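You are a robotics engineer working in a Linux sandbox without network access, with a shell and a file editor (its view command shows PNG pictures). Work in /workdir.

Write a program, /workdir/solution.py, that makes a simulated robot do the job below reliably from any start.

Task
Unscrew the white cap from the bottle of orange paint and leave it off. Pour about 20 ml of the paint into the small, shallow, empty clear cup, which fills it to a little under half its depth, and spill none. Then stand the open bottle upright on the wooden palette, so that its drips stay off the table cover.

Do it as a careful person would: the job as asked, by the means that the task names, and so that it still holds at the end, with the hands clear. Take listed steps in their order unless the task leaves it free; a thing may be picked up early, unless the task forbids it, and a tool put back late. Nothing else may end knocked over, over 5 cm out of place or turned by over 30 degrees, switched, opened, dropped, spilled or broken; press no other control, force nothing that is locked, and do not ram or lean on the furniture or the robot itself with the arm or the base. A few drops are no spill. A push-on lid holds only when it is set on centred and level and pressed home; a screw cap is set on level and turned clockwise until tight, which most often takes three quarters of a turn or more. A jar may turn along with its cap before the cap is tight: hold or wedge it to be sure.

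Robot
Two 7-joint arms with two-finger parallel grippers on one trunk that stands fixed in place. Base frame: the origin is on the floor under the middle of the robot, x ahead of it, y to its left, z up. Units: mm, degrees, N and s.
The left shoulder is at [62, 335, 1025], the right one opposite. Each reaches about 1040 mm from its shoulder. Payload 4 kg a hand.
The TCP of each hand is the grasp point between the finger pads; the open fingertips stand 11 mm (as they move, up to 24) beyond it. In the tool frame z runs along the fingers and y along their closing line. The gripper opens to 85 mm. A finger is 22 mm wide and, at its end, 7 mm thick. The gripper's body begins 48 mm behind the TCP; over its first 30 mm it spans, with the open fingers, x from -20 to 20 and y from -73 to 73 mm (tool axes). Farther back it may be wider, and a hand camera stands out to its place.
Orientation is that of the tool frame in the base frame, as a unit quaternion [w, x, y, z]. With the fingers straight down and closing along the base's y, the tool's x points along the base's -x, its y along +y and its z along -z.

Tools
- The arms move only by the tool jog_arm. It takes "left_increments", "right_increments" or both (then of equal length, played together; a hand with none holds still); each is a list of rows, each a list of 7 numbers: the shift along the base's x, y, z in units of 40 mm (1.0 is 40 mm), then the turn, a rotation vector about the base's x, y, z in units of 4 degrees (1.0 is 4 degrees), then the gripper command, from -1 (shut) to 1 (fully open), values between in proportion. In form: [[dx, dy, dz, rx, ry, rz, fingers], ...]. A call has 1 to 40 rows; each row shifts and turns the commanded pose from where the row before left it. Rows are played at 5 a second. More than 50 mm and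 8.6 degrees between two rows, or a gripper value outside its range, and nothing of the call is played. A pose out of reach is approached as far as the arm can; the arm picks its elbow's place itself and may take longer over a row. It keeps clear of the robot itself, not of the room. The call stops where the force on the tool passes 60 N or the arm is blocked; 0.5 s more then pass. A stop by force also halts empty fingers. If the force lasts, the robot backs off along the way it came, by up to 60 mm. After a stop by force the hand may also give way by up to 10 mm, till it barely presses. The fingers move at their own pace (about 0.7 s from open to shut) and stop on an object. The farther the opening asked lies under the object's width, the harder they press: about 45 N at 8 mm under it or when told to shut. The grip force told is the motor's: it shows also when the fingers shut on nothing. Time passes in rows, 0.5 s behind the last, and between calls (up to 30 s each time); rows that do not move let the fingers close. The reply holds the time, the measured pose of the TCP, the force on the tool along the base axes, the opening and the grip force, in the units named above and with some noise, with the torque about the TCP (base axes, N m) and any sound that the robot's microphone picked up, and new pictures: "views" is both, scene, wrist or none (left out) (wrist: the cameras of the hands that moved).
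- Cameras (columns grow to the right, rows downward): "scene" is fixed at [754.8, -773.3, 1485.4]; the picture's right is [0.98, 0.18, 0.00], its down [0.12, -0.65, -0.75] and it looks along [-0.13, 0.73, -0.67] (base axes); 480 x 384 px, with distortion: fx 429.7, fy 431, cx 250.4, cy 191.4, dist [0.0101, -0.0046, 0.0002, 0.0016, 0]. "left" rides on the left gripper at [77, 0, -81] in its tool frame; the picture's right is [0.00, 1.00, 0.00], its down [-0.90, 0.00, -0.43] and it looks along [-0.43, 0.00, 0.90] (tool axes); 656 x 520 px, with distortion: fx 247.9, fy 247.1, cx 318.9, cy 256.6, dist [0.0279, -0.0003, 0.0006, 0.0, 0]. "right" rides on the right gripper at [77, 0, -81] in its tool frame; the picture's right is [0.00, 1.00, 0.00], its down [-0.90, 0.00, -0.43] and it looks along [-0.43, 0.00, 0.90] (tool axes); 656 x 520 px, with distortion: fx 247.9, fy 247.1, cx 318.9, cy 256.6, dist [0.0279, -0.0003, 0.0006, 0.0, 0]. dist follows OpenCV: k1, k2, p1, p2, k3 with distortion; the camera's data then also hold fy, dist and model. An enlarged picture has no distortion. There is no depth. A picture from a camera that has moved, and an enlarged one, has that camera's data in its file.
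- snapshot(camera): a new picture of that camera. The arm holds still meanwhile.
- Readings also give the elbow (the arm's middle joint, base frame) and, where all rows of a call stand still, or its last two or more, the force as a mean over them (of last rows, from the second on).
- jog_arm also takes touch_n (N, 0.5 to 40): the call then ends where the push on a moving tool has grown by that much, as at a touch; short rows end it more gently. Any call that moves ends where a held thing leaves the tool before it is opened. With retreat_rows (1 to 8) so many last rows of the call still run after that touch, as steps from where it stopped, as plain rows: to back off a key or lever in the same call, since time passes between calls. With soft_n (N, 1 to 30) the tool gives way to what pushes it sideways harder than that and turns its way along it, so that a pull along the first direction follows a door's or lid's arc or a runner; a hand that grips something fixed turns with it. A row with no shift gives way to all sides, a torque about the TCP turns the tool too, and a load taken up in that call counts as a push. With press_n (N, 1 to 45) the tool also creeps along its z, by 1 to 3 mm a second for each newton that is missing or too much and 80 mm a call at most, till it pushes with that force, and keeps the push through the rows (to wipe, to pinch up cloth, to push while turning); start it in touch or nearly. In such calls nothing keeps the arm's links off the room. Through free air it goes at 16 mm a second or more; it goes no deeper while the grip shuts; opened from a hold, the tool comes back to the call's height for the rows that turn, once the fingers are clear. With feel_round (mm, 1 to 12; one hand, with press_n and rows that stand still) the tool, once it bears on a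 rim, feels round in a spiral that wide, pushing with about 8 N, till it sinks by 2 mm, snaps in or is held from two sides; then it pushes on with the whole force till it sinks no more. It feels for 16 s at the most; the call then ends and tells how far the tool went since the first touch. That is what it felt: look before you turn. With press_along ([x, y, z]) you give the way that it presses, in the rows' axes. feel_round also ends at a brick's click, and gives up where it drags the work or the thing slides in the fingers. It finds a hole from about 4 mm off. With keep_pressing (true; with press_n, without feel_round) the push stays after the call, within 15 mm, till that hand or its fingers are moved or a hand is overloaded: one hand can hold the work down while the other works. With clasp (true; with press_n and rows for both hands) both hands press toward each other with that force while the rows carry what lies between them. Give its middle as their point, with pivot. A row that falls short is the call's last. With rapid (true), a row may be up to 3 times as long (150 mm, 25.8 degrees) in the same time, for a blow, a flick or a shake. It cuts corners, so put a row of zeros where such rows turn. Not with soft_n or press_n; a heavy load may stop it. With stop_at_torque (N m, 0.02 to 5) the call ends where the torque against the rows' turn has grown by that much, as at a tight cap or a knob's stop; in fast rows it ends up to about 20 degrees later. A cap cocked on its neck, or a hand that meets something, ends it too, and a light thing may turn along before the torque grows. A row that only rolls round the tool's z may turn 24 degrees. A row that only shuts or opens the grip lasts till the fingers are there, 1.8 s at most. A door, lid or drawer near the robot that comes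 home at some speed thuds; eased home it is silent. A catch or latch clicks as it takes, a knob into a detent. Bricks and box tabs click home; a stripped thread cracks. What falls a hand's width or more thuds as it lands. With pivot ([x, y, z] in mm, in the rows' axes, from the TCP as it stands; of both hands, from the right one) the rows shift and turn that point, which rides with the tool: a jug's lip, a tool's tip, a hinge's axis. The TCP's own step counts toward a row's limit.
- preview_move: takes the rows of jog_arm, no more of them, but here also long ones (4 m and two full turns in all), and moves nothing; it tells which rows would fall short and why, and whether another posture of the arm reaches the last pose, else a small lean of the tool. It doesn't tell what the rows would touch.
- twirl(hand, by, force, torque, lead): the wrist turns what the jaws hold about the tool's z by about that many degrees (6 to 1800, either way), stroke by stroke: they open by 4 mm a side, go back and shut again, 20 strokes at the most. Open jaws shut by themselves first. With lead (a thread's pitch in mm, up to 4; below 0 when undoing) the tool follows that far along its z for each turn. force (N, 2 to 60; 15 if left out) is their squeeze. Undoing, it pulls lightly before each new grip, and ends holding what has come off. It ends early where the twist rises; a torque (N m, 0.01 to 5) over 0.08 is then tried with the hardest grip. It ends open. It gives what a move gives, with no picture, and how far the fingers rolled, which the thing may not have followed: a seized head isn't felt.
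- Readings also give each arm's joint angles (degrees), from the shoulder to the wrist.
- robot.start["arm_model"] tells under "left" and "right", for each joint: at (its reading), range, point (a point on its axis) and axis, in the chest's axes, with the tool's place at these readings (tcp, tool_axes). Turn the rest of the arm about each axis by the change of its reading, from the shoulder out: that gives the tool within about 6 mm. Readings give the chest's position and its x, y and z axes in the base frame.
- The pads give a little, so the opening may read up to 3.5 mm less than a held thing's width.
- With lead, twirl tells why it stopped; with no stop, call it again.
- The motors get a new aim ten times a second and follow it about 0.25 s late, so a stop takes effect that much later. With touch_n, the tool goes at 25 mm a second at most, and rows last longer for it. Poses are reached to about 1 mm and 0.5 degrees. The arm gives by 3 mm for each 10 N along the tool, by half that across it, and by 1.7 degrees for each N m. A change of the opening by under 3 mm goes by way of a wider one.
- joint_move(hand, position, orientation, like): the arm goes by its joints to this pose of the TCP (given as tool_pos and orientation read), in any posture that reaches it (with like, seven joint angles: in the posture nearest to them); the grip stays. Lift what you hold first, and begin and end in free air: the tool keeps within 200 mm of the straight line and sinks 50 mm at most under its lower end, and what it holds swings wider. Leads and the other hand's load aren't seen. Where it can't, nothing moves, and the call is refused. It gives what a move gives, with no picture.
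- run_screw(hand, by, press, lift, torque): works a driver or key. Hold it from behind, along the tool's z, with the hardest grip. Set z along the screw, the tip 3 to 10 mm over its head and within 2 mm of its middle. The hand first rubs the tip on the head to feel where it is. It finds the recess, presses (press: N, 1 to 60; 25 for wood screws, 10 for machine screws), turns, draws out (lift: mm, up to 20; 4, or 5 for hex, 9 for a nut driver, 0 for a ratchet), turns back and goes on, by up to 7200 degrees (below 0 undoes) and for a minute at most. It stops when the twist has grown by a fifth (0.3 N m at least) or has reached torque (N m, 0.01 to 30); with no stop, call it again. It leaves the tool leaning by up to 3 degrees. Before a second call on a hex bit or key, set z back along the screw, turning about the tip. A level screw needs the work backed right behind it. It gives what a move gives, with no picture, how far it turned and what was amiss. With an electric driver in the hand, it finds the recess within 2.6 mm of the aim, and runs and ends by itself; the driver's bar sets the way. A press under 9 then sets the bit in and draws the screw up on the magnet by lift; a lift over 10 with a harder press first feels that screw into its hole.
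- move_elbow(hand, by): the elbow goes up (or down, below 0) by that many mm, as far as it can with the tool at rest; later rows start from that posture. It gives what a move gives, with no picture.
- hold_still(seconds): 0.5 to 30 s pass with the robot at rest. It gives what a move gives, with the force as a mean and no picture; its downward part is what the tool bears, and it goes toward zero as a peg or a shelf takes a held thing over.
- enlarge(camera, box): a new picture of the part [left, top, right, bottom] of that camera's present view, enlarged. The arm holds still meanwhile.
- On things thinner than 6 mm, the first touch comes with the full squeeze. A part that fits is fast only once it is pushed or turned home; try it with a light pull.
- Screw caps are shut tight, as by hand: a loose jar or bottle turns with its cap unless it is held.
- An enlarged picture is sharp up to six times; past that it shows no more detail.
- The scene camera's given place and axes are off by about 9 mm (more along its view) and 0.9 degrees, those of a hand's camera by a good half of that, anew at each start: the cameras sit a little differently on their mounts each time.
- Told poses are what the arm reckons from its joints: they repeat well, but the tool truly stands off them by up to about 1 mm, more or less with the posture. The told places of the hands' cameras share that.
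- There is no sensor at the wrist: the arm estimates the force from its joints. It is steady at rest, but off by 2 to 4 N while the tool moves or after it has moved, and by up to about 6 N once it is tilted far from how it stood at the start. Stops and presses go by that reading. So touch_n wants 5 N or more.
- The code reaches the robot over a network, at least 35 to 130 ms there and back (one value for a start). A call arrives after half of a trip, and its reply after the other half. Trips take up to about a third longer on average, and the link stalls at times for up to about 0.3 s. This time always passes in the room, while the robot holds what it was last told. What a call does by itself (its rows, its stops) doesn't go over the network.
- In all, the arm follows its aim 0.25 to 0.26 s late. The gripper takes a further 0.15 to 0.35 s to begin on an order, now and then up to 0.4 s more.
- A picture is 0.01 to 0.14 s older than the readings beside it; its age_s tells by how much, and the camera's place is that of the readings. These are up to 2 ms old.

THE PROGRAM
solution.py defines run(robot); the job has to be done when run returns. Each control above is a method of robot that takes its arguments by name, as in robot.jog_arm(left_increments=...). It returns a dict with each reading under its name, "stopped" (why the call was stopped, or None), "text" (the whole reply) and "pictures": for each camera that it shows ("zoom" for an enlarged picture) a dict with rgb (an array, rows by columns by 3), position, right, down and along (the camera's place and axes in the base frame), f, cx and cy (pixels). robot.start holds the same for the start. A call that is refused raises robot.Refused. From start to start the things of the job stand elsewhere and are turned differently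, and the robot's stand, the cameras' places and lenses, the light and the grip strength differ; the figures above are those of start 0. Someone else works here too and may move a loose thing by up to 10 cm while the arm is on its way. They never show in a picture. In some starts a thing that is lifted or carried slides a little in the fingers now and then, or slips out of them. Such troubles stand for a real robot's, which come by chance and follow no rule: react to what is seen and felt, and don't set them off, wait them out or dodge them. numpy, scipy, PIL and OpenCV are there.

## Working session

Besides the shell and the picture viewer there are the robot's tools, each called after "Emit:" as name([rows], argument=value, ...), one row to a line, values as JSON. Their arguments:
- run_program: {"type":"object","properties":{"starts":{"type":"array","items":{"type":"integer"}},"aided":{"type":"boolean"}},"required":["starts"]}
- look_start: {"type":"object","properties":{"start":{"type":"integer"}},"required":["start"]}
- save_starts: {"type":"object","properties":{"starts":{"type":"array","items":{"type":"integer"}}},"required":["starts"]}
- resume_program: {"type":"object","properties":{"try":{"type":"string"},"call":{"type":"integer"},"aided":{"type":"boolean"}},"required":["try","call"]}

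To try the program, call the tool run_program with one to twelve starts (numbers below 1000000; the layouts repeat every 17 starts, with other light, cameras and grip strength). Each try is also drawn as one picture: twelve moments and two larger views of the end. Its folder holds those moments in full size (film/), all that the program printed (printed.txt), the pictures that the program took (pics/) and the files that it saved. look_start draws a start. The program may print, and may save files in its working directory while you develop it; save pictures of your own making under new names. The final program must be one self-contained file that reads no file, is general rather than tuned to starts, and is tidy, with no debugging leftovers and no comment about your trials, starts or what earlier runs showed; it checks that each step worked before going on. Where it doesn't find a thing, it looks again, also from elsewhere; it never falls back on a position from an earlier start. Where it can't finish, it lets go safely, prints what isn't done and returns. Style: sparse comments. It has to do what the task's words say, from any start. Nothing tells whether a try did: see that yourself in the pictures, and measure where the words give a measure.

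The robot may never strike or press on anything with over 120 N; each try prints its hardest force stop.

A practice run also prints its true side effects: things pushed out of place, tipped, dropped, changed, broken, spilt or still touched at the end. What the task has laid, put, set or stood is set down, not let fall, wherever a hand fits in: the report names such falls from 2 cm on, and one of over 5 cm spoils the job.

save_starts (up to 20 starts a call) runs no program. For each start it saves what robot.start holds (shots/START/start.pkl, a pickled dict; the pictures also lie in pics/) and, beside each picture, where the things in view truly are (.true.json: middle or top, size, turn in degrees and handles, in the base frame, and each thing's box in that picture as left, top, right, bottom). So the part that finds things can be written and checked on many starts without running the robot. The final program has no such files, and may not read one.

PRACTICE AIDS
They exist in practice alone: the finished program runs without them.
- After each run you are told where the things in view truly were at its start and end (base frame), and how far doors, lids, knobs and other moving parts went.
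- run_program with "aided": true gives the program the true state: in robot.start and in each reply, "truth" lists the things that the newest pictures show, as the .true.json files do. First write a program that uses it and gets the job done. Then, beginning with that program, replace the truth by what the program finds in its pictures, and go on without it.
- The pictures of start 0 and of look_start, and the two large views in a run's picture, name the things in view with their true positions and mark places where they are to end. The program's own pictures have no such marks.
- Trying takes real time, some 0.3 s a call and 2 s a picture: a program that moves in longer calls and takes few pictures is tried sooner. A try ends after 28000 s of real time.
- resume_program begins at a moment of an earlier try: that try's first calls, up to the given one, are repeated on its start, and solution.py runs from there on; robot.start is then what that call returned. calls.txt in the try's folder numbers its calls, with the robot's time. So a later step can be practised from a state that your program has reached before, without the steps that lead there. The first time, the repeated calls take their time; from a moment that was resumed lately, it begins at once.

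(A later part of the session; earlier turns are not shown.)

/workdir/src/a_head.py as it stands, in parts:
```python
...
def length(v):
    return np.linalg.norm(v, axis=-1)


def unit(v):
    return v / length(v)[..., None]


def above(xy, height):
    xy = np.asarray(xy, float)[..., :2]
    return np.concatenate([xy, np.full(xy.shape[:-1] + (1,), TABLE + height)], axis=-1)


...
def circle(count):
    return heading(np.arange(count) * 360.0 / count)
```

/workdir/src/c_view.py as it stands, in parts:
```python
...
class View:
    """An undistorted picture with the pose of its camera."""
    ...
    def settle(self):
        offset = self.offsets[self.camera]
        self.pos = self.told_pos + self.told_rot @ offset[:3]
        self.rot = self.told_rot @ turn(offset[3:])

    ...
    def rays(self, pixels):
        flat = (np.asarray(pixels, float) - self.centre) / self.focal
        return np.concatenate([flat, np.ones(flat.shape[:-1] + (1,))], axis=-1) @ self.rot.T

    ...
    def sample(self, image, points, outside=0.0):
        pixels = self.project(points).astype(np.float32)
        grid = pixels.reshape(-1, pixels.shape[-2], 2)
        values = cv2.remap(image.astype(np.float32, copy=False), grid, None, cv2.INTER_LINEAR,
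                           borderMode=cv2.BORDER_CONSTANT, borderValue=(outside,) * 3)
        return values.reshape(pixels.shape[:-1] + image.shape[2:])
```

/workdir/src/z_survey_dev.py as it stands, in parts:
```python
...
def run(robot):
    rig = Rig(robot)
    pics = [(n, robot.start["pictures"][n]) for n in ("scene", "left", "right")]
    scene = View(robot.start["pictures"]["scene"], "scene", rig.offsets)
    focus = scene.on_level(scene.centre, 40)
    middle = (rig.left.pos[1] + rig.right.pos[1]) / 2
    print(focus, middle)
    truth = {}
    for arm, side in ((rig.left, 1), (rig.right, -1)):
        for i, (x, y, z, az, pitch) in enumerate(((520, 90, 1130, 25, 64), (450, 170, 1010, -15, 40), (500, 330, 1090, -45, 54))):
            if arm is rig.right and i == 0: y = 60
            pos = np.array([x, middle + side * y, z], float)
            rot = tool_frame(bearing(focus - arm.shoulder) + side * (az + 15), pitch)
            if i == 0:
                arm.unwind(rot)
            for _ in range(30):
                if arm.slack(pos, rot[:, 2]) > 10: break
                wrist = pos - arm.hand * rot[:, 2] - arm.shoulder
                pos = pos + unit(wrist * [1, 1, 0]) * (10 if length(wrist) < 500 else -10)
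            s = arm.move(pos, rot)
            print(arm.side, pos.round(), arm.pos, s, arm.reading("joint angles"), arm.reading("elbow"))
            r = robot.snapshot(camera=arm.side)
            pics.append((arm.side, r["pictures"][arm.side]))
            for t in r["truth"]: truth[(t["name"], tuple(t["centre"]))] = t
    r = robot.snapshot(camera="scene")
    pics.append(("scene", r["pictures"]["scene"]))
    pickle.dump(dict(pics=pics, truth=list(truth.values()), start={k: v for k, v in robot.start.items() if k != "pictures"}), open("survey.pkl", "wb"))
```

Emit:
run_program(starts=[9,10,11,12,13,14,32,16], aided=true)

```text
start 9: the program ran to its end; ended at 26 s after 15 calls; force stops 0; side effects: none; picture: runs/011_start9/film.png
truly, at the start (base frame, mm): paint bottle middle [933.0, -105.0, 829.0], turned -75.0 degrees; portion cup middle [647.0, -1.0, 775.0], turned 45.0 degrees; paint palette middle [841.0, -290.0, 762.0], turned 135.0 degrees; white wine glass middle [662.0, 178.0, 835.0], turned 135.0 degrees; round brush middle [537.0, 291.0, 828.0], turned -45.0 degrees; small rinse cup middle [559.0, 268.0, 790.0], turned 135.0 degrees; cup lid middle [753.0, 203.0, 789.0], turned 58.0 degrees; cup of black paint middle [753.0, 203.0, 774.0], turned 58.0 degrees; cup lid middle [793.0, 149.0, 784.0], turned 22.0 degrees; small cup of black paint middle [793.0, 149.0, 771.0], turned 22.0 degrees
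truly, at the end (base frame, mm): paint bottle middle [933.0, -105.0, 829.0], turned -75.0 degrees; portion cup middle [647.0, -1.0, 775.0], turned 45.0 degrees; paint palette middle [841.0, -290.0, 762.0], turned 135.0 degrees; round brush middle [537.0, 291.0, 828.0], turned -45.0 degrees; white wine glass middle [662.0, 178.0, 835.0], turned 135.0 degrees; small rinse cup middle [559.0, 268.0, 790.0], turned 135.0 degrees; cup lid middle [753.0, 203.0, 789.0], turned 58.0 degrees; cup of black paint middle [753.0, 203.0, 774.0], turned 58.0 degrees; cup lid middle [705.0, 412.0, 791.0], turned -81.0 degrees; easel arm middle [920.0, 260.0, 1079.0], turned to 63.0 degrees (shut 26.0, open 100.0); cup of lime paint middle [705.0, 412.0, 775.0], turned -81.0 degrees; cup lid middle [793.0, 149.0, 784.0], turned 22.0 degrees; small cup of black paint middle [793.0, 149.0, 771.0], turned 22.0 degrees
truly, parts that move: easel arm turns from 26 (shut) to 100 (open) degrees: 63 at the start, 63 to 63 on the way, 63 at the end
[667.14531172   8.28377068 800.        ] -115.6
left [ 520.  -26. 1130.] [ 520.   -25.5 1129.8] None [ 84.8  46.2  90.9  63.1 -38.4  85.6 -24.3] [ 100.2   24.  1311.8]
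left [ 450.   54. 1010.] [ 449.4   55.3 1009.7] None [103.5   7.4  69.4 135.4   0.9  -7.6 -10.1] [  55.   268.9 1441.1]
left [ 500.  214. 1090.] [ 500.7  212.9 1091. ] None [115.7 -48.8  70.  103.5  38.9  60.   10.7] [ 203.8  607.2 1306. ]
right [ 520. -176. 1130.] [ 519.7 -177.2 1129.6] None [ 67.9   9.8  48.2  88.8   7.   63.  -34.3] [  96.1 -262.  1439. ]
right [ 469. -292. 1010.] [ 468.2 -291.9 1009.9] None [ 81.7 -30.7  78.9 139.1  36.7   4.2   1.4] [  40.1 -539.2 1390. ]
right [ 500. -446. 1090.] [ 500.2 -445.  1089.6] None [ 95.1 -52.4  80.7  88.1  24.2  74.8  51.5] [  99.9 -657.2 1286.9]

start 10: the program ran to its end; ended at 22 s after 15 calls; force stops 0; side effects: none; picture: runs/011_start10/film.png
truly, at the start (base frame, mm): paint bottle middle [554.0, -512.0, 829.0], turned -172.0 degrees; portion cup middle [510.0, -234.0, 775.0], turned 68.0 degrees; paint palette middle [366.0, -702.0, 762.0], turned 90.0 degrees; bottle cap middle [554.0, -512.0, 892.0], turned -172.0 degrees; round brush middle [585.0, -74.0, 828.0], turned -90.0 degrees; small rinse cup middle [585.0, -106.0, 790.0], turned 90.0 degrees; white wine glass middle [594.0, -242.0, 835.0], turned 90.0 degrees; sunset painting middle [815.0, -510.0, 1030.0], turned -89.0 degrees
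truly, at the end (base frame, mm): paint bottle middle [554.0, -512.0, 829.0], turned -172.0 degrees; portion cup middle [510.0, -234.0, 775.0], turned 68.0 degrees; paint palette middle [366.0, -702.0, 762.0], turned 90.0 degrees; bottle cap middle [554.0, -512.0, 892.0], turned -172.0 degrees; round brush middle [585.0, -74.0, 828.0], turned -90.0 degrees; sunset painting middle [815.0, -510.0, 1030.0], turned -89.0 degrees; cup lid middle [565.0, -756.0, 791.0], turned -25.0 degrees; small rinse cup middle [585.0, -106.0, 790.0], turned 90.0 degrees; table easel middle [814.0, -488.0, 960.0], turned -89.0 degrees; cup of mauve paint middle [565.0, -756.0, 775.0], turned -25.0 degrees; cup lid middle [702.0, -579.0, 761.0], turned 132.0 degrees; cup lid middle [707.0, -653.0, 761.0], turned -164.0 degrees; cup lid middle [710.0, -499.0, 761.0], turned 91.0 degrees; white wine glass middle [594.0, -242.0, 835.0], turned 90.0 degrees; cup lid middle [743.0, -821.0, 851.0], turned 16.0 degrees; cup of black paint middle [743.0, -821.0, 836.0], turned 16.0 degrees
truly, parts that move: easel arm turns from 26 (shut) to 100 (open) degrees: 63 at the start, 63 to 63 on the way, 63 at the end; easel arm turns from 26 (shut) to 100 (open) degrees: 63 at the start, 63 to 63 on the way, 63 at the end; easel arm turns from 26 (shut) to 100 (open) degrees: 63 at the start, 63 to 63 on the way, 63 at the end
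[ 425.45353837 -407.64658107  800.        ] -262.75
left [ 520. -173. 1130.] [ 520.5 -173.  1128.9] None [ 76.6  45.6  71.1  46.9 -42.6  82.4  -5.2] [ 139.9   36.  1315. ]
left [ 450.  -93. 1010.] [ 449.1  -92.  1010.3] None [ 65.3  19.4  37.3 117.6 -94.3  33.5 108.7] [ 126.   201.8 1420. ]
left [ 500.   67. 1090.] [ 500.5   67.8 1090. ] None [ 39.4  25.2  45.3  83.5 -53.2  87.  105.3] [ 206.   219.1 1403.9]
right [ 520. -323. 1130.] [ 520.3 -322.  1129.6] None [-25.1  18.7 -57.8  83.2  41.1  84.  -85.6] [ 174.  -392.8 1425.1]
right [ 507. -451. 1010.] [ 507.3 -452.5 1009.4] None [ -88.4   19.6  -82.5  134.7  121.9   18.7 -110.9] [  53.1 -466.  1423.2]
right [ 500. -593. 1090.] [ 499.1 -593.4 1090.1] None [ -75.6   19.4  -35.    89.5  156.1  -58.8 -107.6] [  87.9 -464.  1423.1]

start 11: the program ran to its end; ended at 22 s after 15 calls; force stops 0; side effects: none; picture: runs/011_start11/film.png
truly, at the start (base frame, mm): paint bottle middle [648.0, -546.0, 829.0], turned -84.0 degrees; portion cup middle [547.0, -419.0, 775.0], turned -166.0 degrees; paint palette middle [422.0, -689.0, 762.0], turned -90.0 degrees; bottle cap middle [648.0, -546.0, 892.0], turned -84.0 degrees; round brush middle [635.0, -124.0, 828.0], turned -90.0 degrees; cup lid middle [614.0, -807.0, 791.0], turned -25.0 degrees; sunset painting middle [865.0, -560.0, 1030.0], turned -89.0 degrees; small rinse cup middle [635.0, -156.0, 790.0], turned 90.0 degrees
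truly, at the end (base frame, mm): paint bottle middle [648.0, -546.0, 829.0], turned -84.0 degrees; portion cup middle [547.0, -419.0, 775.0], turned -166.0 degrees; paint palette middle [422.0, -689.0, 762.0], turned -90.0 degrees; bottle cap middle [648.0, -546.0, 892.0], turned -84.0 degrees; round brush middle [635.0, -124.0, 828.0], turned -90.0 degrees; cup lid middle [614.0, -807.0, 791.0], turned -25.0 degrees; small rinse cup middle [635.0, -156.0, 790.0], turned 90.0 degrees; cup of mauve paint middle [614.0, -807.0, 775.0], turned -25.0 degrees; sunset painting middle [865.0, -560.0, 1030.0], turned -89.0 degrees; table easel middle [863.0, -538.0, 960.0], turned -89.0 degrees; cup lid middle [751.0, -629.0, 761.0], turned 132.0 degrees; white wine glass middle [644.0, -293.0, 835.0], turned 90.0 degrees; cup lid middle [757.0, -703.0, 761.0], turned -164.0 degrees; cup lid middle [760.0, -550.0, 761.0], turned 91.0 degrees; cup lid middle [792.0, -871.0, 851.0], turned 16.0 degrees; cup of black paint middle [792.0, -871.0, 836.0], turned 16.0 degrees
[ 507.40711928 -432.87920792  800.        ] -322.6
left [ 509. -216. 1130.] [ 509.5 -215.3 1129. ] None [ 68.6  45.5  42.3  33.  -18.9  84.1 -24.9] [ 177.2   49.9 1316. ]
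left [ 450. -153. 1010.] [ 449.8 -152.7 1010.5] None [ 23.9  24.2 -29.1 109.7 -37.8  -0.7  52.5] [ 217.8  267.  1410.1]
left [ 500.    7. 1090.] [ 501.     9.  1089.6] None [ -2.6  25.4 -31.   80.6 -22.3  63.7  73.4] [ 236.9  343.9 1406. ]
right [ 520. -383. 1130.] [ 519.6 -382.4 1129.5] None [-34.5  16.8 -57.5  85.   39.6  80.  -78.4] [ 151.2 -402.9 1429.1]
right [ 475. -509. 1010.] [ 474.9 -509.3 1009.5] None [ -99.    46.6 -103.8  135.   102.8   42.9  -78.4] [-1.0000e-01 -6.2610e+02  1.3181e+03]
right [ 500. -653. 1090.] [ 499.7 -652.5 1090.4] None [ -91.2   64.6 -111.3   80.7   55.4   78.4   17.4] [  37.9 -706.8 1211. ]

start 12: the program ran to its end; ended at 22 s after 15 calls; force stops 0; side effects: none; picture: runs/011_start12/film.png
truly, at the start (base frame, mm): paint bottle middle [682.0, -449.0, 829.0], turned -6.0 degrees; portion cup middle [533.0, -378.0, 775.0], turned 48.0 degrees; paint palette middle [440.0, -700.0, 762.0], turned 90.0 degrees; round brush middle [635.0, -74.0, 828.0], turned -90.0 degrees; bottle cap middle [682.0, -449.0, 892.0], turned -6.0 degrees; small rinse cup middle [635.0, -106.0, 790.0], turned 90.0 degrees; white wine glass middle [644.0, -242.0, 835.0], turned 90.0 degrees
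truly, at the end (base frame, mm): paint bottle middle [682.0, -449.0, 829.0], turned -6.0 degrees; portion cup middle [533.0, -378.0, 775.0], turned 48.0 degrees; paint palette middle [440.0, -700.0, 762.0], turned 90.0 degrees; bottle cap middle [682.0, -449.0, 892.0], turned -6.0 degrees; round brush middle [635.0, -74.0, 828.0], turned -90.0 degrees; cup lid middle [615.0, -756.0, 791.0], turned -25.0 degrees; sunset painting middle [865.0, -510.0, 1030.0], turned -89.0 degrees; small rinse cup middle [635.0, -106.0, 790.0], turned 90.0 degrees; cup of mauve paint middle [615.0, -756.0, 775.0], turned -25.0 degrees; table easel middle [864.0, -488.0, 960.0], turned -89.0 degrees; cup lid middle [752.0, -579.0, 761.0], turned 132.0 degrees; cup lid middle [757.0, -653.0, 761.0], turned -164.0 degrees; cup lid middle [760.0, -499.0, 761.0], turned 91.0 degrees; white wine glass middle [644.0, -242.0, 835.0], turned 90.0 degrees; cup lid middle [717.0, -355.0, 784.0], turned -23.0 degrees; small cup of black paint middle [717.0, -355.0, 771.0], turned -23.0 degrees
truly, parts that move: easel arm turns from 26 (shut) to 100 (open) degrees: 63 at the start, 63 to 63 on the way, 63 at the end
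[ 426.69901889 -387.87002698  800.        ] -250.1
left [ 520. -160. 1130.] [ 520.  -160.2 1129.9] None [ 63.5  35.6  26.5  48.8  -6.   74.3 -21. ] [ 175.8  111.9 1365. ]
left [ 450.  -80. 1010.] [ 450.2  -79.3 1010.3] None [ -5.4  26.1 -53.5 116.6 -34.5   0.3  62.1] [ 239.   354.8 1405. ]
left [ 500.   80. 1090.] [ 500.3   79.7 1089.1] None [-23.6  29.5 -52.5  82.3 -11.6  66.2  74.1] [ 243.  418. 1394.]
right [ 520. -310. 1130.] [ 520.5 -309.2 1129.2] None [-23.7  18.  -57.3  83.9  40.8  82.7 -84.3] [ 170.9 -387.9 1427.1]
right [ 507. -439. 1010.] [ 506.9 -438.8 1010.4] None [-47.4   3.6 -29.  135.6  38.6 -10.6 -29.7] [  71.  -351.1 1444.9]
right [ 500. -580. 1090.] [ 499.6 -580.8 1089.6] None [ -64.3   17.5  -19.9   89.5  149.3  -63.  -100.7] [ 109. -445. 1427.]

start 13: the program ran to its end; ended at 23 s after 15 calls; force stops 0; side effects: none; picture: runs/011_start13/film.png
truly, at the start (base frame, mm): paint bottle middle [757.0, 2.0, 829.0], turned -6.0 degrees; portion cup middle [602.0, 43.0, 775.0], turned 158.0 degrees; paint palette middle [818.0, -332.0, 762.0], turned 142.0 degrees; round brush middle [537.0, 291.0, 828.0], turned -45.0 degrees; white wine glass middle [662.0, 178.0, 835.0], turned 135.0 degrees; small rinse cup middle [559.0, 268.0, 790.0], turned 135.0 degrees; bottle cap middle [757.0, 2.0, 892.0], turned -6.0 degrees; cup lid middle [753.0, 203.0, 789.0], turned 58.0 degrees
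truly, at the end (base frame, mm): paint bottle middle [757.0, 2.0, 829.0], turned -6.0 degrees; portion cup middle [602.0, 43.0, 775.0], turned 158.0 degrees; paint palette middle [818.0, -332.0, 762.0], turned 142.0 degrees; round brush middle [537.0, 291.0, 828.0], turned -45.0 degrees; small rinse cup middle [559.0, 268.0, 790.0], turned 135.0 degrees; white wine glass middle [662.0, 178.0, 835.0], turned 135.0 degrees; cup lid middle [705.0, 412.0, 791.0], turned -81.0 degrees; cup of lime paint middle [705.0, 412.0, 775.0], turned -81.0 degrees; cup lid middle [753.0, 203.0, 789.0], turned 58.0 degrees; cup of black paint middle [753.0, 203.0, 774.0], turned 58.0 degrees; easel arm middle [913.0, 396.0, 1083.0], turned to 63.0 degrees (shut 26.0, open 100.0); bottle cap middle [757.0, 2.0, 892.0], turned -6.0 degrees; cup lid middle [793.0, 149.0, 784.0], turned 22.0 degrees
truly, parts that move: easel arm turns from 26 (shut) to 100 (open) degrees: 63 at the start, 63 to 63 on the way, 63 at the end
[ 7.18542595e+02 -6.71166448e-01  8.00000000e+02] -37.2
left [ 520.   53. 1130.] [ 520.    51.6 1129.3] None [ 87.3  38.6  89.8  75.  -30.6  77.5 -19.7] [  83.9   63.2 1349.9]
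left [ 468.  123. 1010.] [ 467.1  124.4 1010.6] None [ 88.6  56.7 122.  138.7 -96.1  81.6  91.6] [  84.  -24. 1251.]
left [ 500.  293. 1090.] [ 500.3  293.3 1089.8] None [ 43.9  31.8  97.1 101.9 -64.2  98.9 114.6] [ 231.9  181.9 1378.8]
right [ 520.  -97. 1130.] [ 519.1  -97.3 1130.3] None [ 88.2  41.5 101.6  81.3 -38.4  78.5  -8. ] [  82.  -47. 1336.]
right [ 490. -203. 1010.] [ 490.1 -203.2 1009.5] None [ 132.2   -0.5  131.6  138.5 -105.5   20.   124.2] [  71.1 -318.9 1446.2]
right [ 500. -367. 1090.] [ 500.  -367.7 1089.9] None [117.5 -14.3 142.1  96.3 -28.9  69.9  92.2] [ 121.1 -411.2 1433. ]

start 14: the program ran to its end; ended at 24 s after 15 calls; force stops 0; side effects: none; picture: runs/011_start14/film.png
truly, at the start (base frame, mm): paint bottle middle [800.0, -54.0, 829.0], turned 20.0 degrees; portion cup middle [503.0, 40.0, 775.0], turned 32.0 degrees; paint palette middle [600.0, -189.0, 762.0], turned -37.0 degrees; white wine glass middle [556.0, 213.0, 835.0], turned 135.0 degrees; round brush middle [431.0, 326.0, 828.0], turned -45.0 degrees; small rinse cup middle [453.0, 303.0, 790.0], turned 135.0 degrees; cup lid middle [647.0, 238.0, 789.0], turned 58.0 degrees; cup of black paint middle [647.0, 238.0, 774.0], turned 58.0 degrees; cup lid middle [687.0, 184.0, 784.0], turned 22.0 degrees; small cup of black paint middle [687.0, 184.0, 771.0], turned 22.0 degrees
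truly, at the end (base frame, mm): 
[469.64425238  19.63827139 800.        ] -46.85000000000001
left [ 520.   43. 1130.] [ 519.3   42.5 1129.9] None [ 86.7  28.6  75.3  78.  -19.2  68.8 -18.9] [  82.1  124.1 1391. ]
left [ 459.  120. 1010.] [ 460.   120.6 1010.3] None [ 144.9   -1.2  132.8  138.2 -106.9   19.7  125.6] [  73.   318.9 1446.1]
left [ 500.  283. 1090.] [ 499.7  283.6 1089.6] None [128.8 -13.9 142.5  96.7 -29.1  69.4  92. ] [ 134.   395.1 1434.1]
right [ 520. -107. 1130.] [ 520.1 -106.3 1130. ] None [166.9 -17.  119.3  85.7  34.9  69.  -51.4] [ 178.  -342.  1428.9]
right [ 460. -219. 1010.] [ 460.4 -219.9 1010.5] None [140.9  -2.  158.1 137.3 -80.   40.9 123.1] [  80.9 -324.  1445.1]
right [ 500. -377. 1090.] [ 499.8 -377.4 1089.3] None [122.7 -20.6 145.5  88.  -24.7  78.8 100.6] [ 153.2 -443.  1419.9]

start 32: the program ran to its end; ended at 24 s after 15 calls; force stops 0; side effects: none; picture: runs/011_start32/film.png
truly, at the start (base frame, mm): paint bottle middle [718.0, 112.0, 829.0], turned 56.0 degrees; portion cup middle [849.0, 56.0, 775.0], turned -139.0 degrees; paint palette middle [819.0, -276.0, 762.0], turned 133.0 degrees; round brush middle [572.0, 326.0, 828.0], turned -45.0 degrees; small rinse cup middle [595.0, 303.0, 790.0], turned 135.0 degrees; bottle cap middle [718.0, 112.0, 892.0], turned 56.0 degrees; white wine glass middle [698.0, 213.0, 835.0], turned 135.0 degrees
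truly, at the end (base frame, mm): paint bottle middle [718.0, 112.0, 829.0], turned 56.0 degrees; portion cup middle [849.0, 56.0, 775.0], turned -139.0 degrees; paint palette middle [819.0, -276.0, 762.0], turned 133.0 degrees; round brush middle [572.0, 326.0, 828.0], turned -45.0 degrees; small rinse cup middle [595.0, 303.0, 790.0], turned 135.0 degrees; white wine glass middle [698.0, 213.0, 835.0], turned 135.0 degrees; bottle cap middle [718.0, 112.0, 892.0], turned 56.0 degrees; cup lid middle [740.0, 448.0, 791.0], turned -81.0 degrees; cup of lime paint middle [740.0, 448.0, 775.0], turned -81.0 degrees; cup lid middle [788.0, 238.0, 789.0], turned 58.0 degrees; cup of black paint middle [788.0, 238.0, 774.0], turned 58.0 degrees
[639.32742541 -33.33975344 800.        ] 28.05000000000001
left [ 520.  118. 1130.] [ 520.4  118.3 1130.5] None [ 89.7  30.6  91.7  85.  -26.9  69.6  -8.7] [  73.   110.8 1384.1]
left [ 480.  196. 1010.] [ 479.4  197.  1009.8] None [143.   -0.7 146.8 138.  -94.3  26.6 120.4] [  72.1  318.1 1446. ]
left [ 500.  358. 1090.] [ 499.7  358.  1090.6] None [121.6 -15.7 145.2  94.3 -28.9  72.8  95.9] [ 132.1  415.  1431. ]
right [ 520.  -32. 1130.] [ 520.3  -32.1 1130.4] None [ 86.9  39.4  88.2  72.5 -30.8  78.4 -21.8] [  85.9  -59.  1346. ]
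right [ 468. -133. 1010.] [ 467.8 -134.  1009.6] None [ 92.4  47.1 116.8 139.3 -96.4  69.4  96.1] [  61.   -17.2 1307.2]
right [ 500. -302. 1090.] [ 499.5 -302.3 1090.2] None [ 41.2  25.1  87.9 101.3 -59.3  91.9 112.2] [ 205.9 -217.  1403. ]

start 16: the program ran to its end; ended at 25 s after 15 calls; force stops 0; side effects: none; picture: runs/011_start16/film.png
truly, at the start (base frame, mm): paint bottle middle [691.0, -71.0, 829.0], turned -158.0 degrees; portion cup middle [610.0, 69.0, 775.0], turned 84.0 degrees; paint palette middle [806.0, -255.0, 762.0], turned 135.0 degrees; round brush middle [501.0, 326.0, 828.0], turned -45.0 degrees; white wine glass middle [627.0, 213.0, 835.0], turned 135.0 degrees; small rinse cup middle [524.0, 303.0, 790.0], turned 135.0 degrees; bottle cap middle [691.0, -71.0, 892.0], turned -158.0 degrees; cup lid middle [717.0, 238.0, 789.0], turned 58.0 degrees; cup of black paint middle [717.0, 238.0, 774.0], turned 58.0 degrees; cup lid middle [758.0, 184.0, 784.0], turned 22.0 degrees
truly, at the end (base frame, mm): 
[601.48667515  16.27356844 800.        ] -38.05
left [ 520.   52. 1130.] [ 519.6   51.4 1131.1] None [ 88.2  37.5  90.2  76.4 -31.2  76.  -16. ] [  80.1   68.9 1354.9]
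left [ 468.  124. 1010.] [ 468.4  124.1 1008.8] None [ 68.4   1.3  47.5 138.2  41.7 -11.7 -35.8] [  72.   319.2 1445. ]
left [ 500.  292. 1090.] [ 500.3  292.1 1090.4] None [ 18.3  11.9  45.9  99.3 133.9 -76.4 -79.5] [ 149.   308.1 1436. ]
right [ 520.  -98. 1130.] [ 519.3  -97.7 1128.7] None [ 45.4  13.3  10.3  81.8  16.8  66.7 -47.1] [ 131.9 -264.  1434. ]
right [ 480. -208. 1010.] [ 480.3 -209.1 1010.2] None [ 99.2 -24.8  82.7 138.6 -57.2  -5.6  85.4] [  98.  -496.  1410.2]
right [ 500. -368. 1090.] [ 499.9 -368.2 1090.2] None [100.7 -27.4 108.9  93.6  -9.9  67.2  78.2] [ 108.9 -512.  1400.9]
```

```bash
cd /workdir; cat > src/d_calib.py <<'E'

def calibrate(views, offsets):
    """Finds how each camera sits on its mount from features that several pictures share."""
    sift, matcher = cv2.SIFT_create(1500, contrastThreshold=0.015), cv2.BFMatcher()
    features = []
    for view in views:
        keys, marks = sift.detectAndCompute(cv2.cvtColor(view.rgb, cv2.COLOR_RGB2GRAY), None)
        features.append((np.array([k.pt for k in keys]), marks))
    pairs = []
    for (a, (pa, da)), (b, (pb, db)) in itertools.combinations(zip(views, features), 2):
        if da is None or db is None or length(a.pos - b.pos) < 60:
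            continue
        found = [m[0] for m in matcher.knnMatch(da, db, k=2) if len(m) == 2 and m[0].distance < 0.8 * m[1].distance]
        if len(found) > 3:
            pairs.append((a, b, pa[[m.queryIdx for m in found]], pb[[m.trainIdx for m in found]]))

    def meet(a, b, pa, pb):
        ra, rb = unit(a.rays(pa)), unit(b.rays(pb))
        normal, base = np.cross(ra, rb), b.pos - a.pos
        spread = np.maximum(length(normal), 1e-6)
        ta = (np.cross(base, rb) * normal).sum(-1) / spread ** 2
        tb = (np.cross(base, ra) * normal).sum(-1) / spread ** 2
        miss = normal @ base / spread / np.hypot(ta / a.focal[0], tb / b.focal[0])
        return miss, (np.minimum(ta, tb) > 130) & (np.maximum(ta, tb) < 2500) & (spread > 0.1)

    names = list(offsets)
    spread = np.array([[6, 6, 6, 0.6, 0.6, 0.6] if n == "scene" else [3, 3, 3, 0.35, 0.35, 0.35] for n in names])

    def apply(x):
        offsets.update(zip(names, x.reshape(-1, 6) * spread))
        for view in views:
            view.settle()

    def error(x, kept, scale):
        apply(x)
        miss = np.concatenate([meet(*pair)[0] for pair in kept] + [np.zeros(1)])
        return np.r_[np.sign(miss) * np.sqrt(np.log1p((miss / scale) ** 2)), x]

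    x = np.zeros(spread.size)
    for gate, scale in ((9.0, 2.0), (3.0, 0.8), (1.5, 0.6)):
        kept = []
        for a, b, pa, pb in pairs:
            miss, sound = meet(a, b, pa, pb)
            good = sound & (np.abs(miss) < gate)
            kept.append((a, b, pa[good], pb[good]))
        x = optimize.least_squares(error, x, args=(kept, scale), max_nfev=12).x
        apply(x)
    return kept

E
cat > dev.py <<'E'
import pickle,glob,sys,time,types,os
import numpy as np, cv2
def load_mod(parts=None):
    src=''.join(open(f).read() for f in sorted(glob.glob('/workdir/src/[a-y]_*.py')))
    m=types.ModuleType('sol'); exec(compile(src,'sol','exec'),m.__dict__); open('/tmp/sol.py','w').write(src); return m
S=load_mod()
RUNS=sorted(glob.glob('/workdir/runs/01[01]_*/survey.pkl'),key=lambda f:int(f.split('start')[1].split('/')[0])%17)
def load(f):
    d=pickle.load(open(f,'rb'))
    off={n:np.zeros(6) for n in ('left','right','scene')}
    views=[S.View(p,n,off) for n,p in d['pics']]
    T={t['name']:t for t in d['truth']+d['start'].get('truth',[])}
    n=int(f.split('start')[1].split('/')[0])
    return n,views,off,T,d
def calibrated(f):
    n,views,off,T,d=load(f)
    c=f.replace('survey.pkl','off.pkl')
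    if os.path.exists(c): off.update(pickle.load(open(c,'rb'))); [v.settle() for v in views]
    return n,views,off,T,d
E
cat > t3.py <<'E'
from dev import *
np.set_printoptions(precision=1,suppress=True,linewidth=200)
def ringfit(v,c):
    g=v.rgb.astype('f4').min(2)
    xs=np.arange(-14,14.1,0.5); X,Y=np.meshgrid(xs,xs)
    P=S.above(np.stack([X+c[0],Y+c[1]],-1),28)
    ring=S.circle(48)
    s=lambda r: v.sample(g,P[:,:,None]+r*ring,np.nan)
    a=s(27); sc=np.clip(np.minimum(a-s(23),a-s(31)),-10,12).mean(-1)
    if np.isnan(sc).any(): return None
    i=np.unravel_index(sc.argmax(),sc.shape)
    return (X[i],Y[i]) if sc[i]>3 else None
E0=[];E1=[]
for f in RUNS:
    n,views,off,T,d=load(f)
    if 'portion cup' not in T: c=None
    else: c=T['portion cup']['centre']
    e0=[ringfit(v,c) for v in views] if c else []
    t=time.time(); kept=S.calibrate(views[:-1],off); views[-1].settle(); t=time.time()-t
    pickle.dump(off,open(f.replace('survey.pkl','off.pkl'),'wb'))
    e1=[ringfit(v,c) for v in views] if c else []
    cnt={}
    for a,b,pa,pb in kept: k=''.join(sorted(a.camera[0]+b.camera[0])); cnt[k]=cnt.get(k,0)+len(pa)
    print(n,f'{t:.1f}s',cnt,off['left'],off['right'],off['scene'])
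    fm=lambda e:' '.join(f'{v.camera[0]}({x[0]:.1f},{x[1]:.1f})' for v,x in zip(views,e) if x)
    print('    before',fm(e0)); print('    after ',fm(e1))
    E0+=[x for v,x in zip(views,e0) if x and v.camera!='scene'];E1+=[x for v,x in zip(views,e1) if x and v.camera!='scene']
print(np.sqrt((np.array(E0)**2).mean(0)),np.sqrt((np.array(E1)**2).mean(0)))
E
python3 t3.py
```

```text
17 3.2s {'ls': 44, 'rs': 50, 'lr': 552, 'll': 288, 'rr': 307} [-1.  -0.3 -1.4 -0.3 -0.2 -0.5] [ 3.8 -3.2 -3.6 -0.2  0.5  0.1] [  3.6   1.2 -11.4   0.   -0.8  -0.7]
    before r(-4.5,-10.0)
    after  r(-2.5,2.0)
1 3.4s {'ls': 26, 'rs': 61, 'lr': 379, 'll': 211, 'rr': 260} [-3.5 -1.6  1.9 -0.6 -0.3 -0.2] [-0.2 -4.8 -3.4  0.5 -0.3  0.7] [-5.1 -3.3 13.   0.5 -0.   0.2]
    before r(-10.5,-10.0)
    after  
2 3.6s {'ls': 63, 'rs': 90, 'lr': 538, 'll': 232, 'rr': 258} [-1.2  2.8  0.   0.2  0.  -0.1] [-5.5  0.2  5.9 -0.6 -0.1 -0. ] [-5.7 -0.  14.1  0.2 -0.3  0.2]
    before 
    after  
3 3.6s {'ls': 19, 'rs': 42, 'lr': 406, 'll': 244, 'rr': 302} [5.6 3.4 3.1 0.1 0.2 0.5] [ 1.9  0.2  7.9  0.3 -0.5  0.4] [-2.   0.6  3.3  0.5 -0.   0.8]
    before 
    after  
4 3.9s {'ls': 28, 'rs': 60, 'lr': 391, 'll': 176, 'rr': 302} [ 0.2  0.2  9.3  0.2 -0.2  0.3] [-0.1  4.1  3.9  0.1 -0.4  0.2] [ -1.8   0.2 -12.4   0.9   0.4  -0.5]
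    before 
    after  
5 3.2s {'ls': 32, 'rs': 67, 'lr': 415, 'll': 203, 'rr': 342} [-2.5  1.3 -2.6 -0.2 -0.4  0.4] [ 5.7 -6.5  4.5  0.5  0.1 -0.1] [ 5.9  0.6  6.2  0.2 -0.1 -0.3]
    before 
    after  r(-0.5,-7.0)
6 3.0s {'ls': 32, 'rs': 72, 'lr': 264, 'll': 144, 'rr': 202} [-1.  -0.   6.4  0.5 -0.2  0.6] [ 1.6  1.9  4.3  0.3  0.7 -0.4] [ 4.2 -7.9 -7.3  0.2  0.3 -0.2]
    before 
    after  
24 3.2s {'ls': 17, 'rs': 38, 'lr': 328, 'll': 187, 'rr': 221} [-0.5 10.3  3.6  0.4 -0.  -0.1] [ 1.7  2.6 11.5 -0.3 -0.  -0.6] [-7.6 -1.2  0.5  0.1 -0.1  1.1]
    before 
    after  
8 3.2s {'ls': 34, 'rs': 50, 'lr': 465, 'll': 257, 'rr': 259} [2.8 4.9 2.6 0.3 0.2 0.4] [ 4.4  0.4 -1.  -0.2 -0.3  0.2] [ 8.5 -2.8 15.7 -0.8 -1.3 -0.8]
    before 
    after  
9 3.2s {'ls': 37, 'rs': 56, 'lr': 390, 'll': 328, 'rr': 248} [ 3.5 -3.9 -7.8 -0.3  0.2 -0.3] [ 2.  -1.7 -4.  -0.   0.1 -0.2] [-1.2  6.4  9.4  0.6  0.4 -0.2]
    before 
    after  
10 2.9s {'ls': 26, 'rs': 141, 'lr': 353, 'll': 234, 'rr': 336} [ 6.4 -2.5  7.8 -0.3  0.2 -0.1] [-1.4 -0.9  1.1 -0.2 -0.3  0.3] [ 2.9 -4.1  8.9  0.1  0.9  0.4]
    before r(3.0,0.0)
    after  r(4.5,4.5)
11 2.5s {'ls': 46, 'rs': 108, 'lr': 381, 'll': 300, 'rr': 241} [ 0.1 -1.7  0.6  0.4  0.2  0. ] [-2.6 -0.4  0.   0.3  0.1  0.2] [ 0.2  3.8 -1.1 -0.9 -0.7  0.7]
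    before 
    after  
12 2.8s {'ls': 49, 'rs': 87, 'lr': 316, 'll': 179, 'rr': 272} [ 2.6 -3.8 -2.7  0.3 -0.4 -0.4] [-3.8 -4.3 -9.4  0.3 -0.1  0.4] [  1.7   2.8 -12.1  -0.2   0.8  -0.3]
    before 
    after  
13 2.8s {'ls': 27, 'rs': 77, 'lr': 548, 'll': 245, 'rr': 373} [ 1.2  3.4 -3.4 -0.1  0.2  0.2] [ 1.8 -3.6  0.6  0.3  0.1  0.1] [-9.3  4.5 -0.3  0.3  0.1  0.1]
    before 
    after  
14 3.1s {'ls': 66, 'rs': 49, 'lr': 556, 'll': 372, 'rr': 271} [ 1.1 -0.6 -4.1  0.1  0.1  0.2] [-2.1 -3.2 -0.1 -0.4 -0.5  0.1] [-3.1  4.  -1.2  0.3 -0.4 -1.1]
    before 
    after  
32 3.1s {'ls': 21, 'rs': 44, 'lr': 437, 'll': 194, 'rr': 261} [ 1.4  2.8  5.1  0.  -0.4 -0.3] [ 5.3  4.5  6.3 -0.4  0.2  0. ] [-6.8  0.8  4.7 -0.3  0.3  0.3]
    before 
    after  
16 3.4s {'ls': 43, 'rs': 62, 'lr': 499, 'll': 252, 'rr': 302} [-1.1 -3.   7.5 -0.1  0.  -0.1] [-1.5  3.  -3.9  0.8  0.2  0.1] [ 5.7  8.1 -3.3 -0.3  0.1 -0.5]
    before 
    after  
[6.8 8.2] [3.  4.9]
```

```bash
cd /workdir && ls -la && ls runs | tail -50 && cat src/a_head.py src/b_arm.py
```

```text
total 8280
drwxr-xr-x  8 agent agent    4096 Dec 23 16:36 .
drwxr-xr-x 22 root  root     4096 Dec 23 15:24 ..
drwxr-xr-x  2 agent agent    4096 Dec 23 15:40 __pycache__
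-rw-r--r--  1 agent agent     919 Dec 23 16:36 dev.py
-rw-r--r--  1 agent agent    2290 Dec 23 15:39 lib.py
-rw-r--r--  1 agent agent 3373684 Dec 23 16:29 m.png
-rw-r--r--  1 agent agent 2658124 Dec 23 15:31 m1.png
-rw-r--r--  1 agent agent 2369523 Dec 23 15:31 m2.png
-rw-r--r--  1 agent agent     612 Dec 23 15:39 mont.py
-rw-r--r--  1 agent agent     979 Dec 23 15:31 ov.py
drwxr-xr-x  2 agent agent    4096 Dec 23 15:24 pics
drwxr-xr-x 32 agent agent    4096 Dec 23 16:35 runs
drwxr-xr-x 19 agent agent    4096 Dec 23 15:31 shots
-rw-r--r--  1 agent agent   10931 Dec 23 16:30 solution.py
drwxr-xr-x  2 agent agent    4096 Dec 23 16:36 src
drwxr-xr-x  3 agent agent    4096 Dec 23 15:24 start0
-rw-r--r--  1 agent agent    1229 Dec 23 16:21 t1.py
-rw-r--r--  1 agent agent     894 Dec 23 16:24 t2.py
-rw-r--r--  1 agent agent    1423 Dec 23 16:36 t3.py
002_start2
003_start2
004_start16
004_start19
004_start2
004_start3
005_start19
006_start19
007_start19
008_start19
009_start0
009_start15
009_start7
010_start1
010_start17
010_start2
010_start24
010_start3
010_start4
010_start5
010_start6
010_start8
011_start10
011_start11
011_start12
011_start13
011_start14
011_start16
011_start32
011_start9
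"""Unscrew the paint bottle, pour 20 ml into the portion cup and stand the bottle on the palette.

The right hand holds the bottle from the side and carries it just above the table. The left hand
takes the cap off and then watches the level in the cup. Units: mm, degrees, ml.
"""
import itertools

import cv2
import numpy as np
from scipy import ndimage, optimize, sparse
from scipy.sparse import csgraph
from scipy.spatial.transform import Rotation

TABLE = 760.0
UP = np.array([0.0, 0.0, 1.0])
OPEN, SHUT = 1.0, -1.0
CAMERA_MOUNT = np.array([77.0, 0.0, -81.0])


class Trouble(Exception):
    pass


# ---------------------------------------------------------------- geometry

def heading(az):
    a = np.radians(az)
    return np.stack([np.cos(a), np.sin(a), np.zeros_like(a)], axis=-1)


def bearing(v):
    return np.degrees(np.arctan2(v[..., 1], v[..., 0]))


def wrap(angle):
    return (angle + 180.0) % 360.0 - 180.0


def length(v):
    return np.linalg.norm(v, axis=-1)


def unit(v):
    return v / length(v)[..., None]


def above(xy, height):
    xy = np.asarray(xy, float)[..., :2]
    return np.concatenate([xy, np.full(xy.shape[:-1] + (1,), TABLE + height)], axis=-1)


def turn(rotvec):
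    return Rotation.from_rotvec(np.radians(rotvec)).as_matrix()


def turn_between(start, end):
    return np.degrees(Rotation.from_matrix(end @ start.T).as_rotvec())


def tool_frame(az, pitch):
    """Fingers pointing along az and down by pitch, closing level, with the camera on top."""
    z = heading(az) * np.cos(np.radians(pitch)) - UP * np.sin(np.radians(pitch))
    y = heading(az - 90.0)
    return np.column_stack([np.cross(y, z), y, z])


def circle(count):
    return heading(np.arange(count) * 360.0 / count)


# ---------------------------------------------------------------- arms

class Arm:
    """One arm: its readings, its kinematics and its moves."""

    def __init__(self, rig, side):
        self.rig, self.side, self.grip = rig, side, OPEN
        start = rig.robot.start
        model = start["arm_model"][side]
        chest, axes = np.array(start["chest position"]), np.array(start["chest axes"])
        self.zero, self.limits = np.array(model["at"]), np.array(model["range"])
        self.points = chest + np.array(model["point"]) @ axes
        self.axes = unit(np.array(model["axis"]) @ axes)
        self.zero_pose = chest + np.array(model["tcp"]) @ axes, (np.array(model["tool_axes"]) @ axes).T
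        self.shoulder = self.points[1]
        self.upper = length(self.points[3] - self.points[1])
        self.fore = length(self.points[5] - self.points[3])
        self.hand = length(self.zero_pose[0] - self.points[5])

    def reading(self, name):
        return np.array(self.rig.last[f"{self.side}_{name}"], float)

    @property
    def pos(self):
        return self.reading("tool_pos")

    @property
    def rot(self):
        return Rotation.from_quat(np.roll(self.reading("orientation"), -1)).as_matrix()

    def forward(self, joints):
        pos, rot = self.zero_pose
        steps = turn(self.axes * (joints - self.zero)[:, None])
        for point, step in zip(self.points[::-1], steps[::-1]):
            pos, rot = point + step @ (pos - point), step @ rot
        return pos, rot

    def posture(self, pos, rot):
        """Joint angles for a pose, with the elbow up and the wrist's rolls near their middle."""
        def error(joints):
            p, r = self.forward(joints)
            return np.r_[p - pos, 3 * turn_between(r, rot), joints[2]]
        swing = wrap(bearing(pos - self.hand * rot[:, 2] - self.shoulder)) * self.axes[0, 2]
        fits = [optimize.least_squares(error, [swing, 45, 0, 100, 0, bend, 0], bounds=self.limits.T)
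                for bend in (-60, 60)]
        return min(fits, key=lambda f: f.cost + np.abs(f.x[[4, 6]]).sum() / 100).x

    def elbow_for(self, wrist):
        arm = wrist - self.shoulder
        span = length(arm)[..., None]
        along = (span ** 2 + self.upper ** 2 - self.fore ** 2) / (2 * span)
        rise = np.sqrt(np.maximum(self.upper ** 2 - along ** 2, 0))
        arm = arm / span
        return self.shoulder + along * arm + rise * unit(UP - arm[..., 2:] * arm)

    def slack(self, pos, pointing):
        """Roughly how many mm a pose lies inside the arm's comfortable reach (below 0: outside)."""
        wrist = pos - self.hand * pointing
        arm = wrist - self.shoulder
        forearm = unit(wrist - self.elbow_for(wrist))
        bend = np.degrees(np.arccos(np.clip((forearm * pointing).sum(-1), -1, 1)))
        return np.minimum.reduce([self.upper + self.fore - 12 - length(arm), length(arm) - 275,
                                  length(arm[..., :2]) - 190, 4 * (111 - bend)])

    def rows(self, poses, step, sweep):
        pos, rot, rows = self.pos, self.rot, []
        for goal, facing in poses:
            shift, swing = goal - pos, turn_between(rot, facing)
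            count = int(np.ceil(max(length(shift) / step, length(swing) / sweep, 1)))
            rows += [[*shift / count / 40, *swing / count / 4, self.grip]] * count
            pos, rot = goal, facing
        return rows

    def play(self, rows, **options):
        for i in range(0, len(rows), 40):
            chunk = np.array(rows[i:i + 40], float).tolist()
            reply = self.rig.call("jog_arm", **{f"{self.side}_increments": chunk}, **options)
            if reply["stopped"]:
                return reply["stopped"]
        return None

    def follow(self, poses, step=35.0, sweep=7.0, **options):
        """Moves through (position, rotation) poses and returns why it was stopped, if it was."""
        return self.play(self.rows(poses, step, sweep) + [[0] * 6 + [self.grip]], **options)

    def move(self, pos=None, rot=None, **options):
        return self.follow([(self.pos if pos is None else pos, self.rot if rot is None else rot)], **options)

    def fingers(self, grip):
        self.grip = grip
        self.play([[0] * 6 + [grip]] * 2)

    def unwind(self, facing):
        """Rolls the hand toward a rotation, the way round that keeps the last joint in range."""
        here, joints = self.rot, self.reading("joint angles")
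        z = here[:, 2]
        roll = np.degrees(np.arctan2(np.cross(here[:, 1], facing[:, 1]) @ z, here[:, 1] @ facing[:, 1]))
        sense = np.sign(self.axes[6] @ self.zero_pose[1][:, 2])
        roll = min((roll - 360, roll, roll + 360), key=lambda r: abs(joints[6] + sense * r))
        count = int(abs(roll) // 20) + 1
        self.play([[0, 0, 0, *z * roll / count / 4, self.grip]] * count)


class Rig:
    """The robot with its latest readings and the measured offsets of its cameras."""

    def __init__(self, robot):
        self.robot, self.last = robot, robot.start
        self.left, self.right = Arm(self, "left"), Arm(self, "right")
        self.offsets = {name: np.zeros(6) for name in ("left", "right", "scene")}
        self.lenses = {name: robot.start["pictures"][name] for name in self.offsets}

    def call(self, name, **arguments):
        reply = getattr(self.robot, name)(**arguments)
        if "left_tool_pos" in reply:
            self.last = reply
        return reply

    def look(self, camera):
        return View(self.call("snapshot", camera=camera)["pictures"][camera], camera, self.offsets)
```

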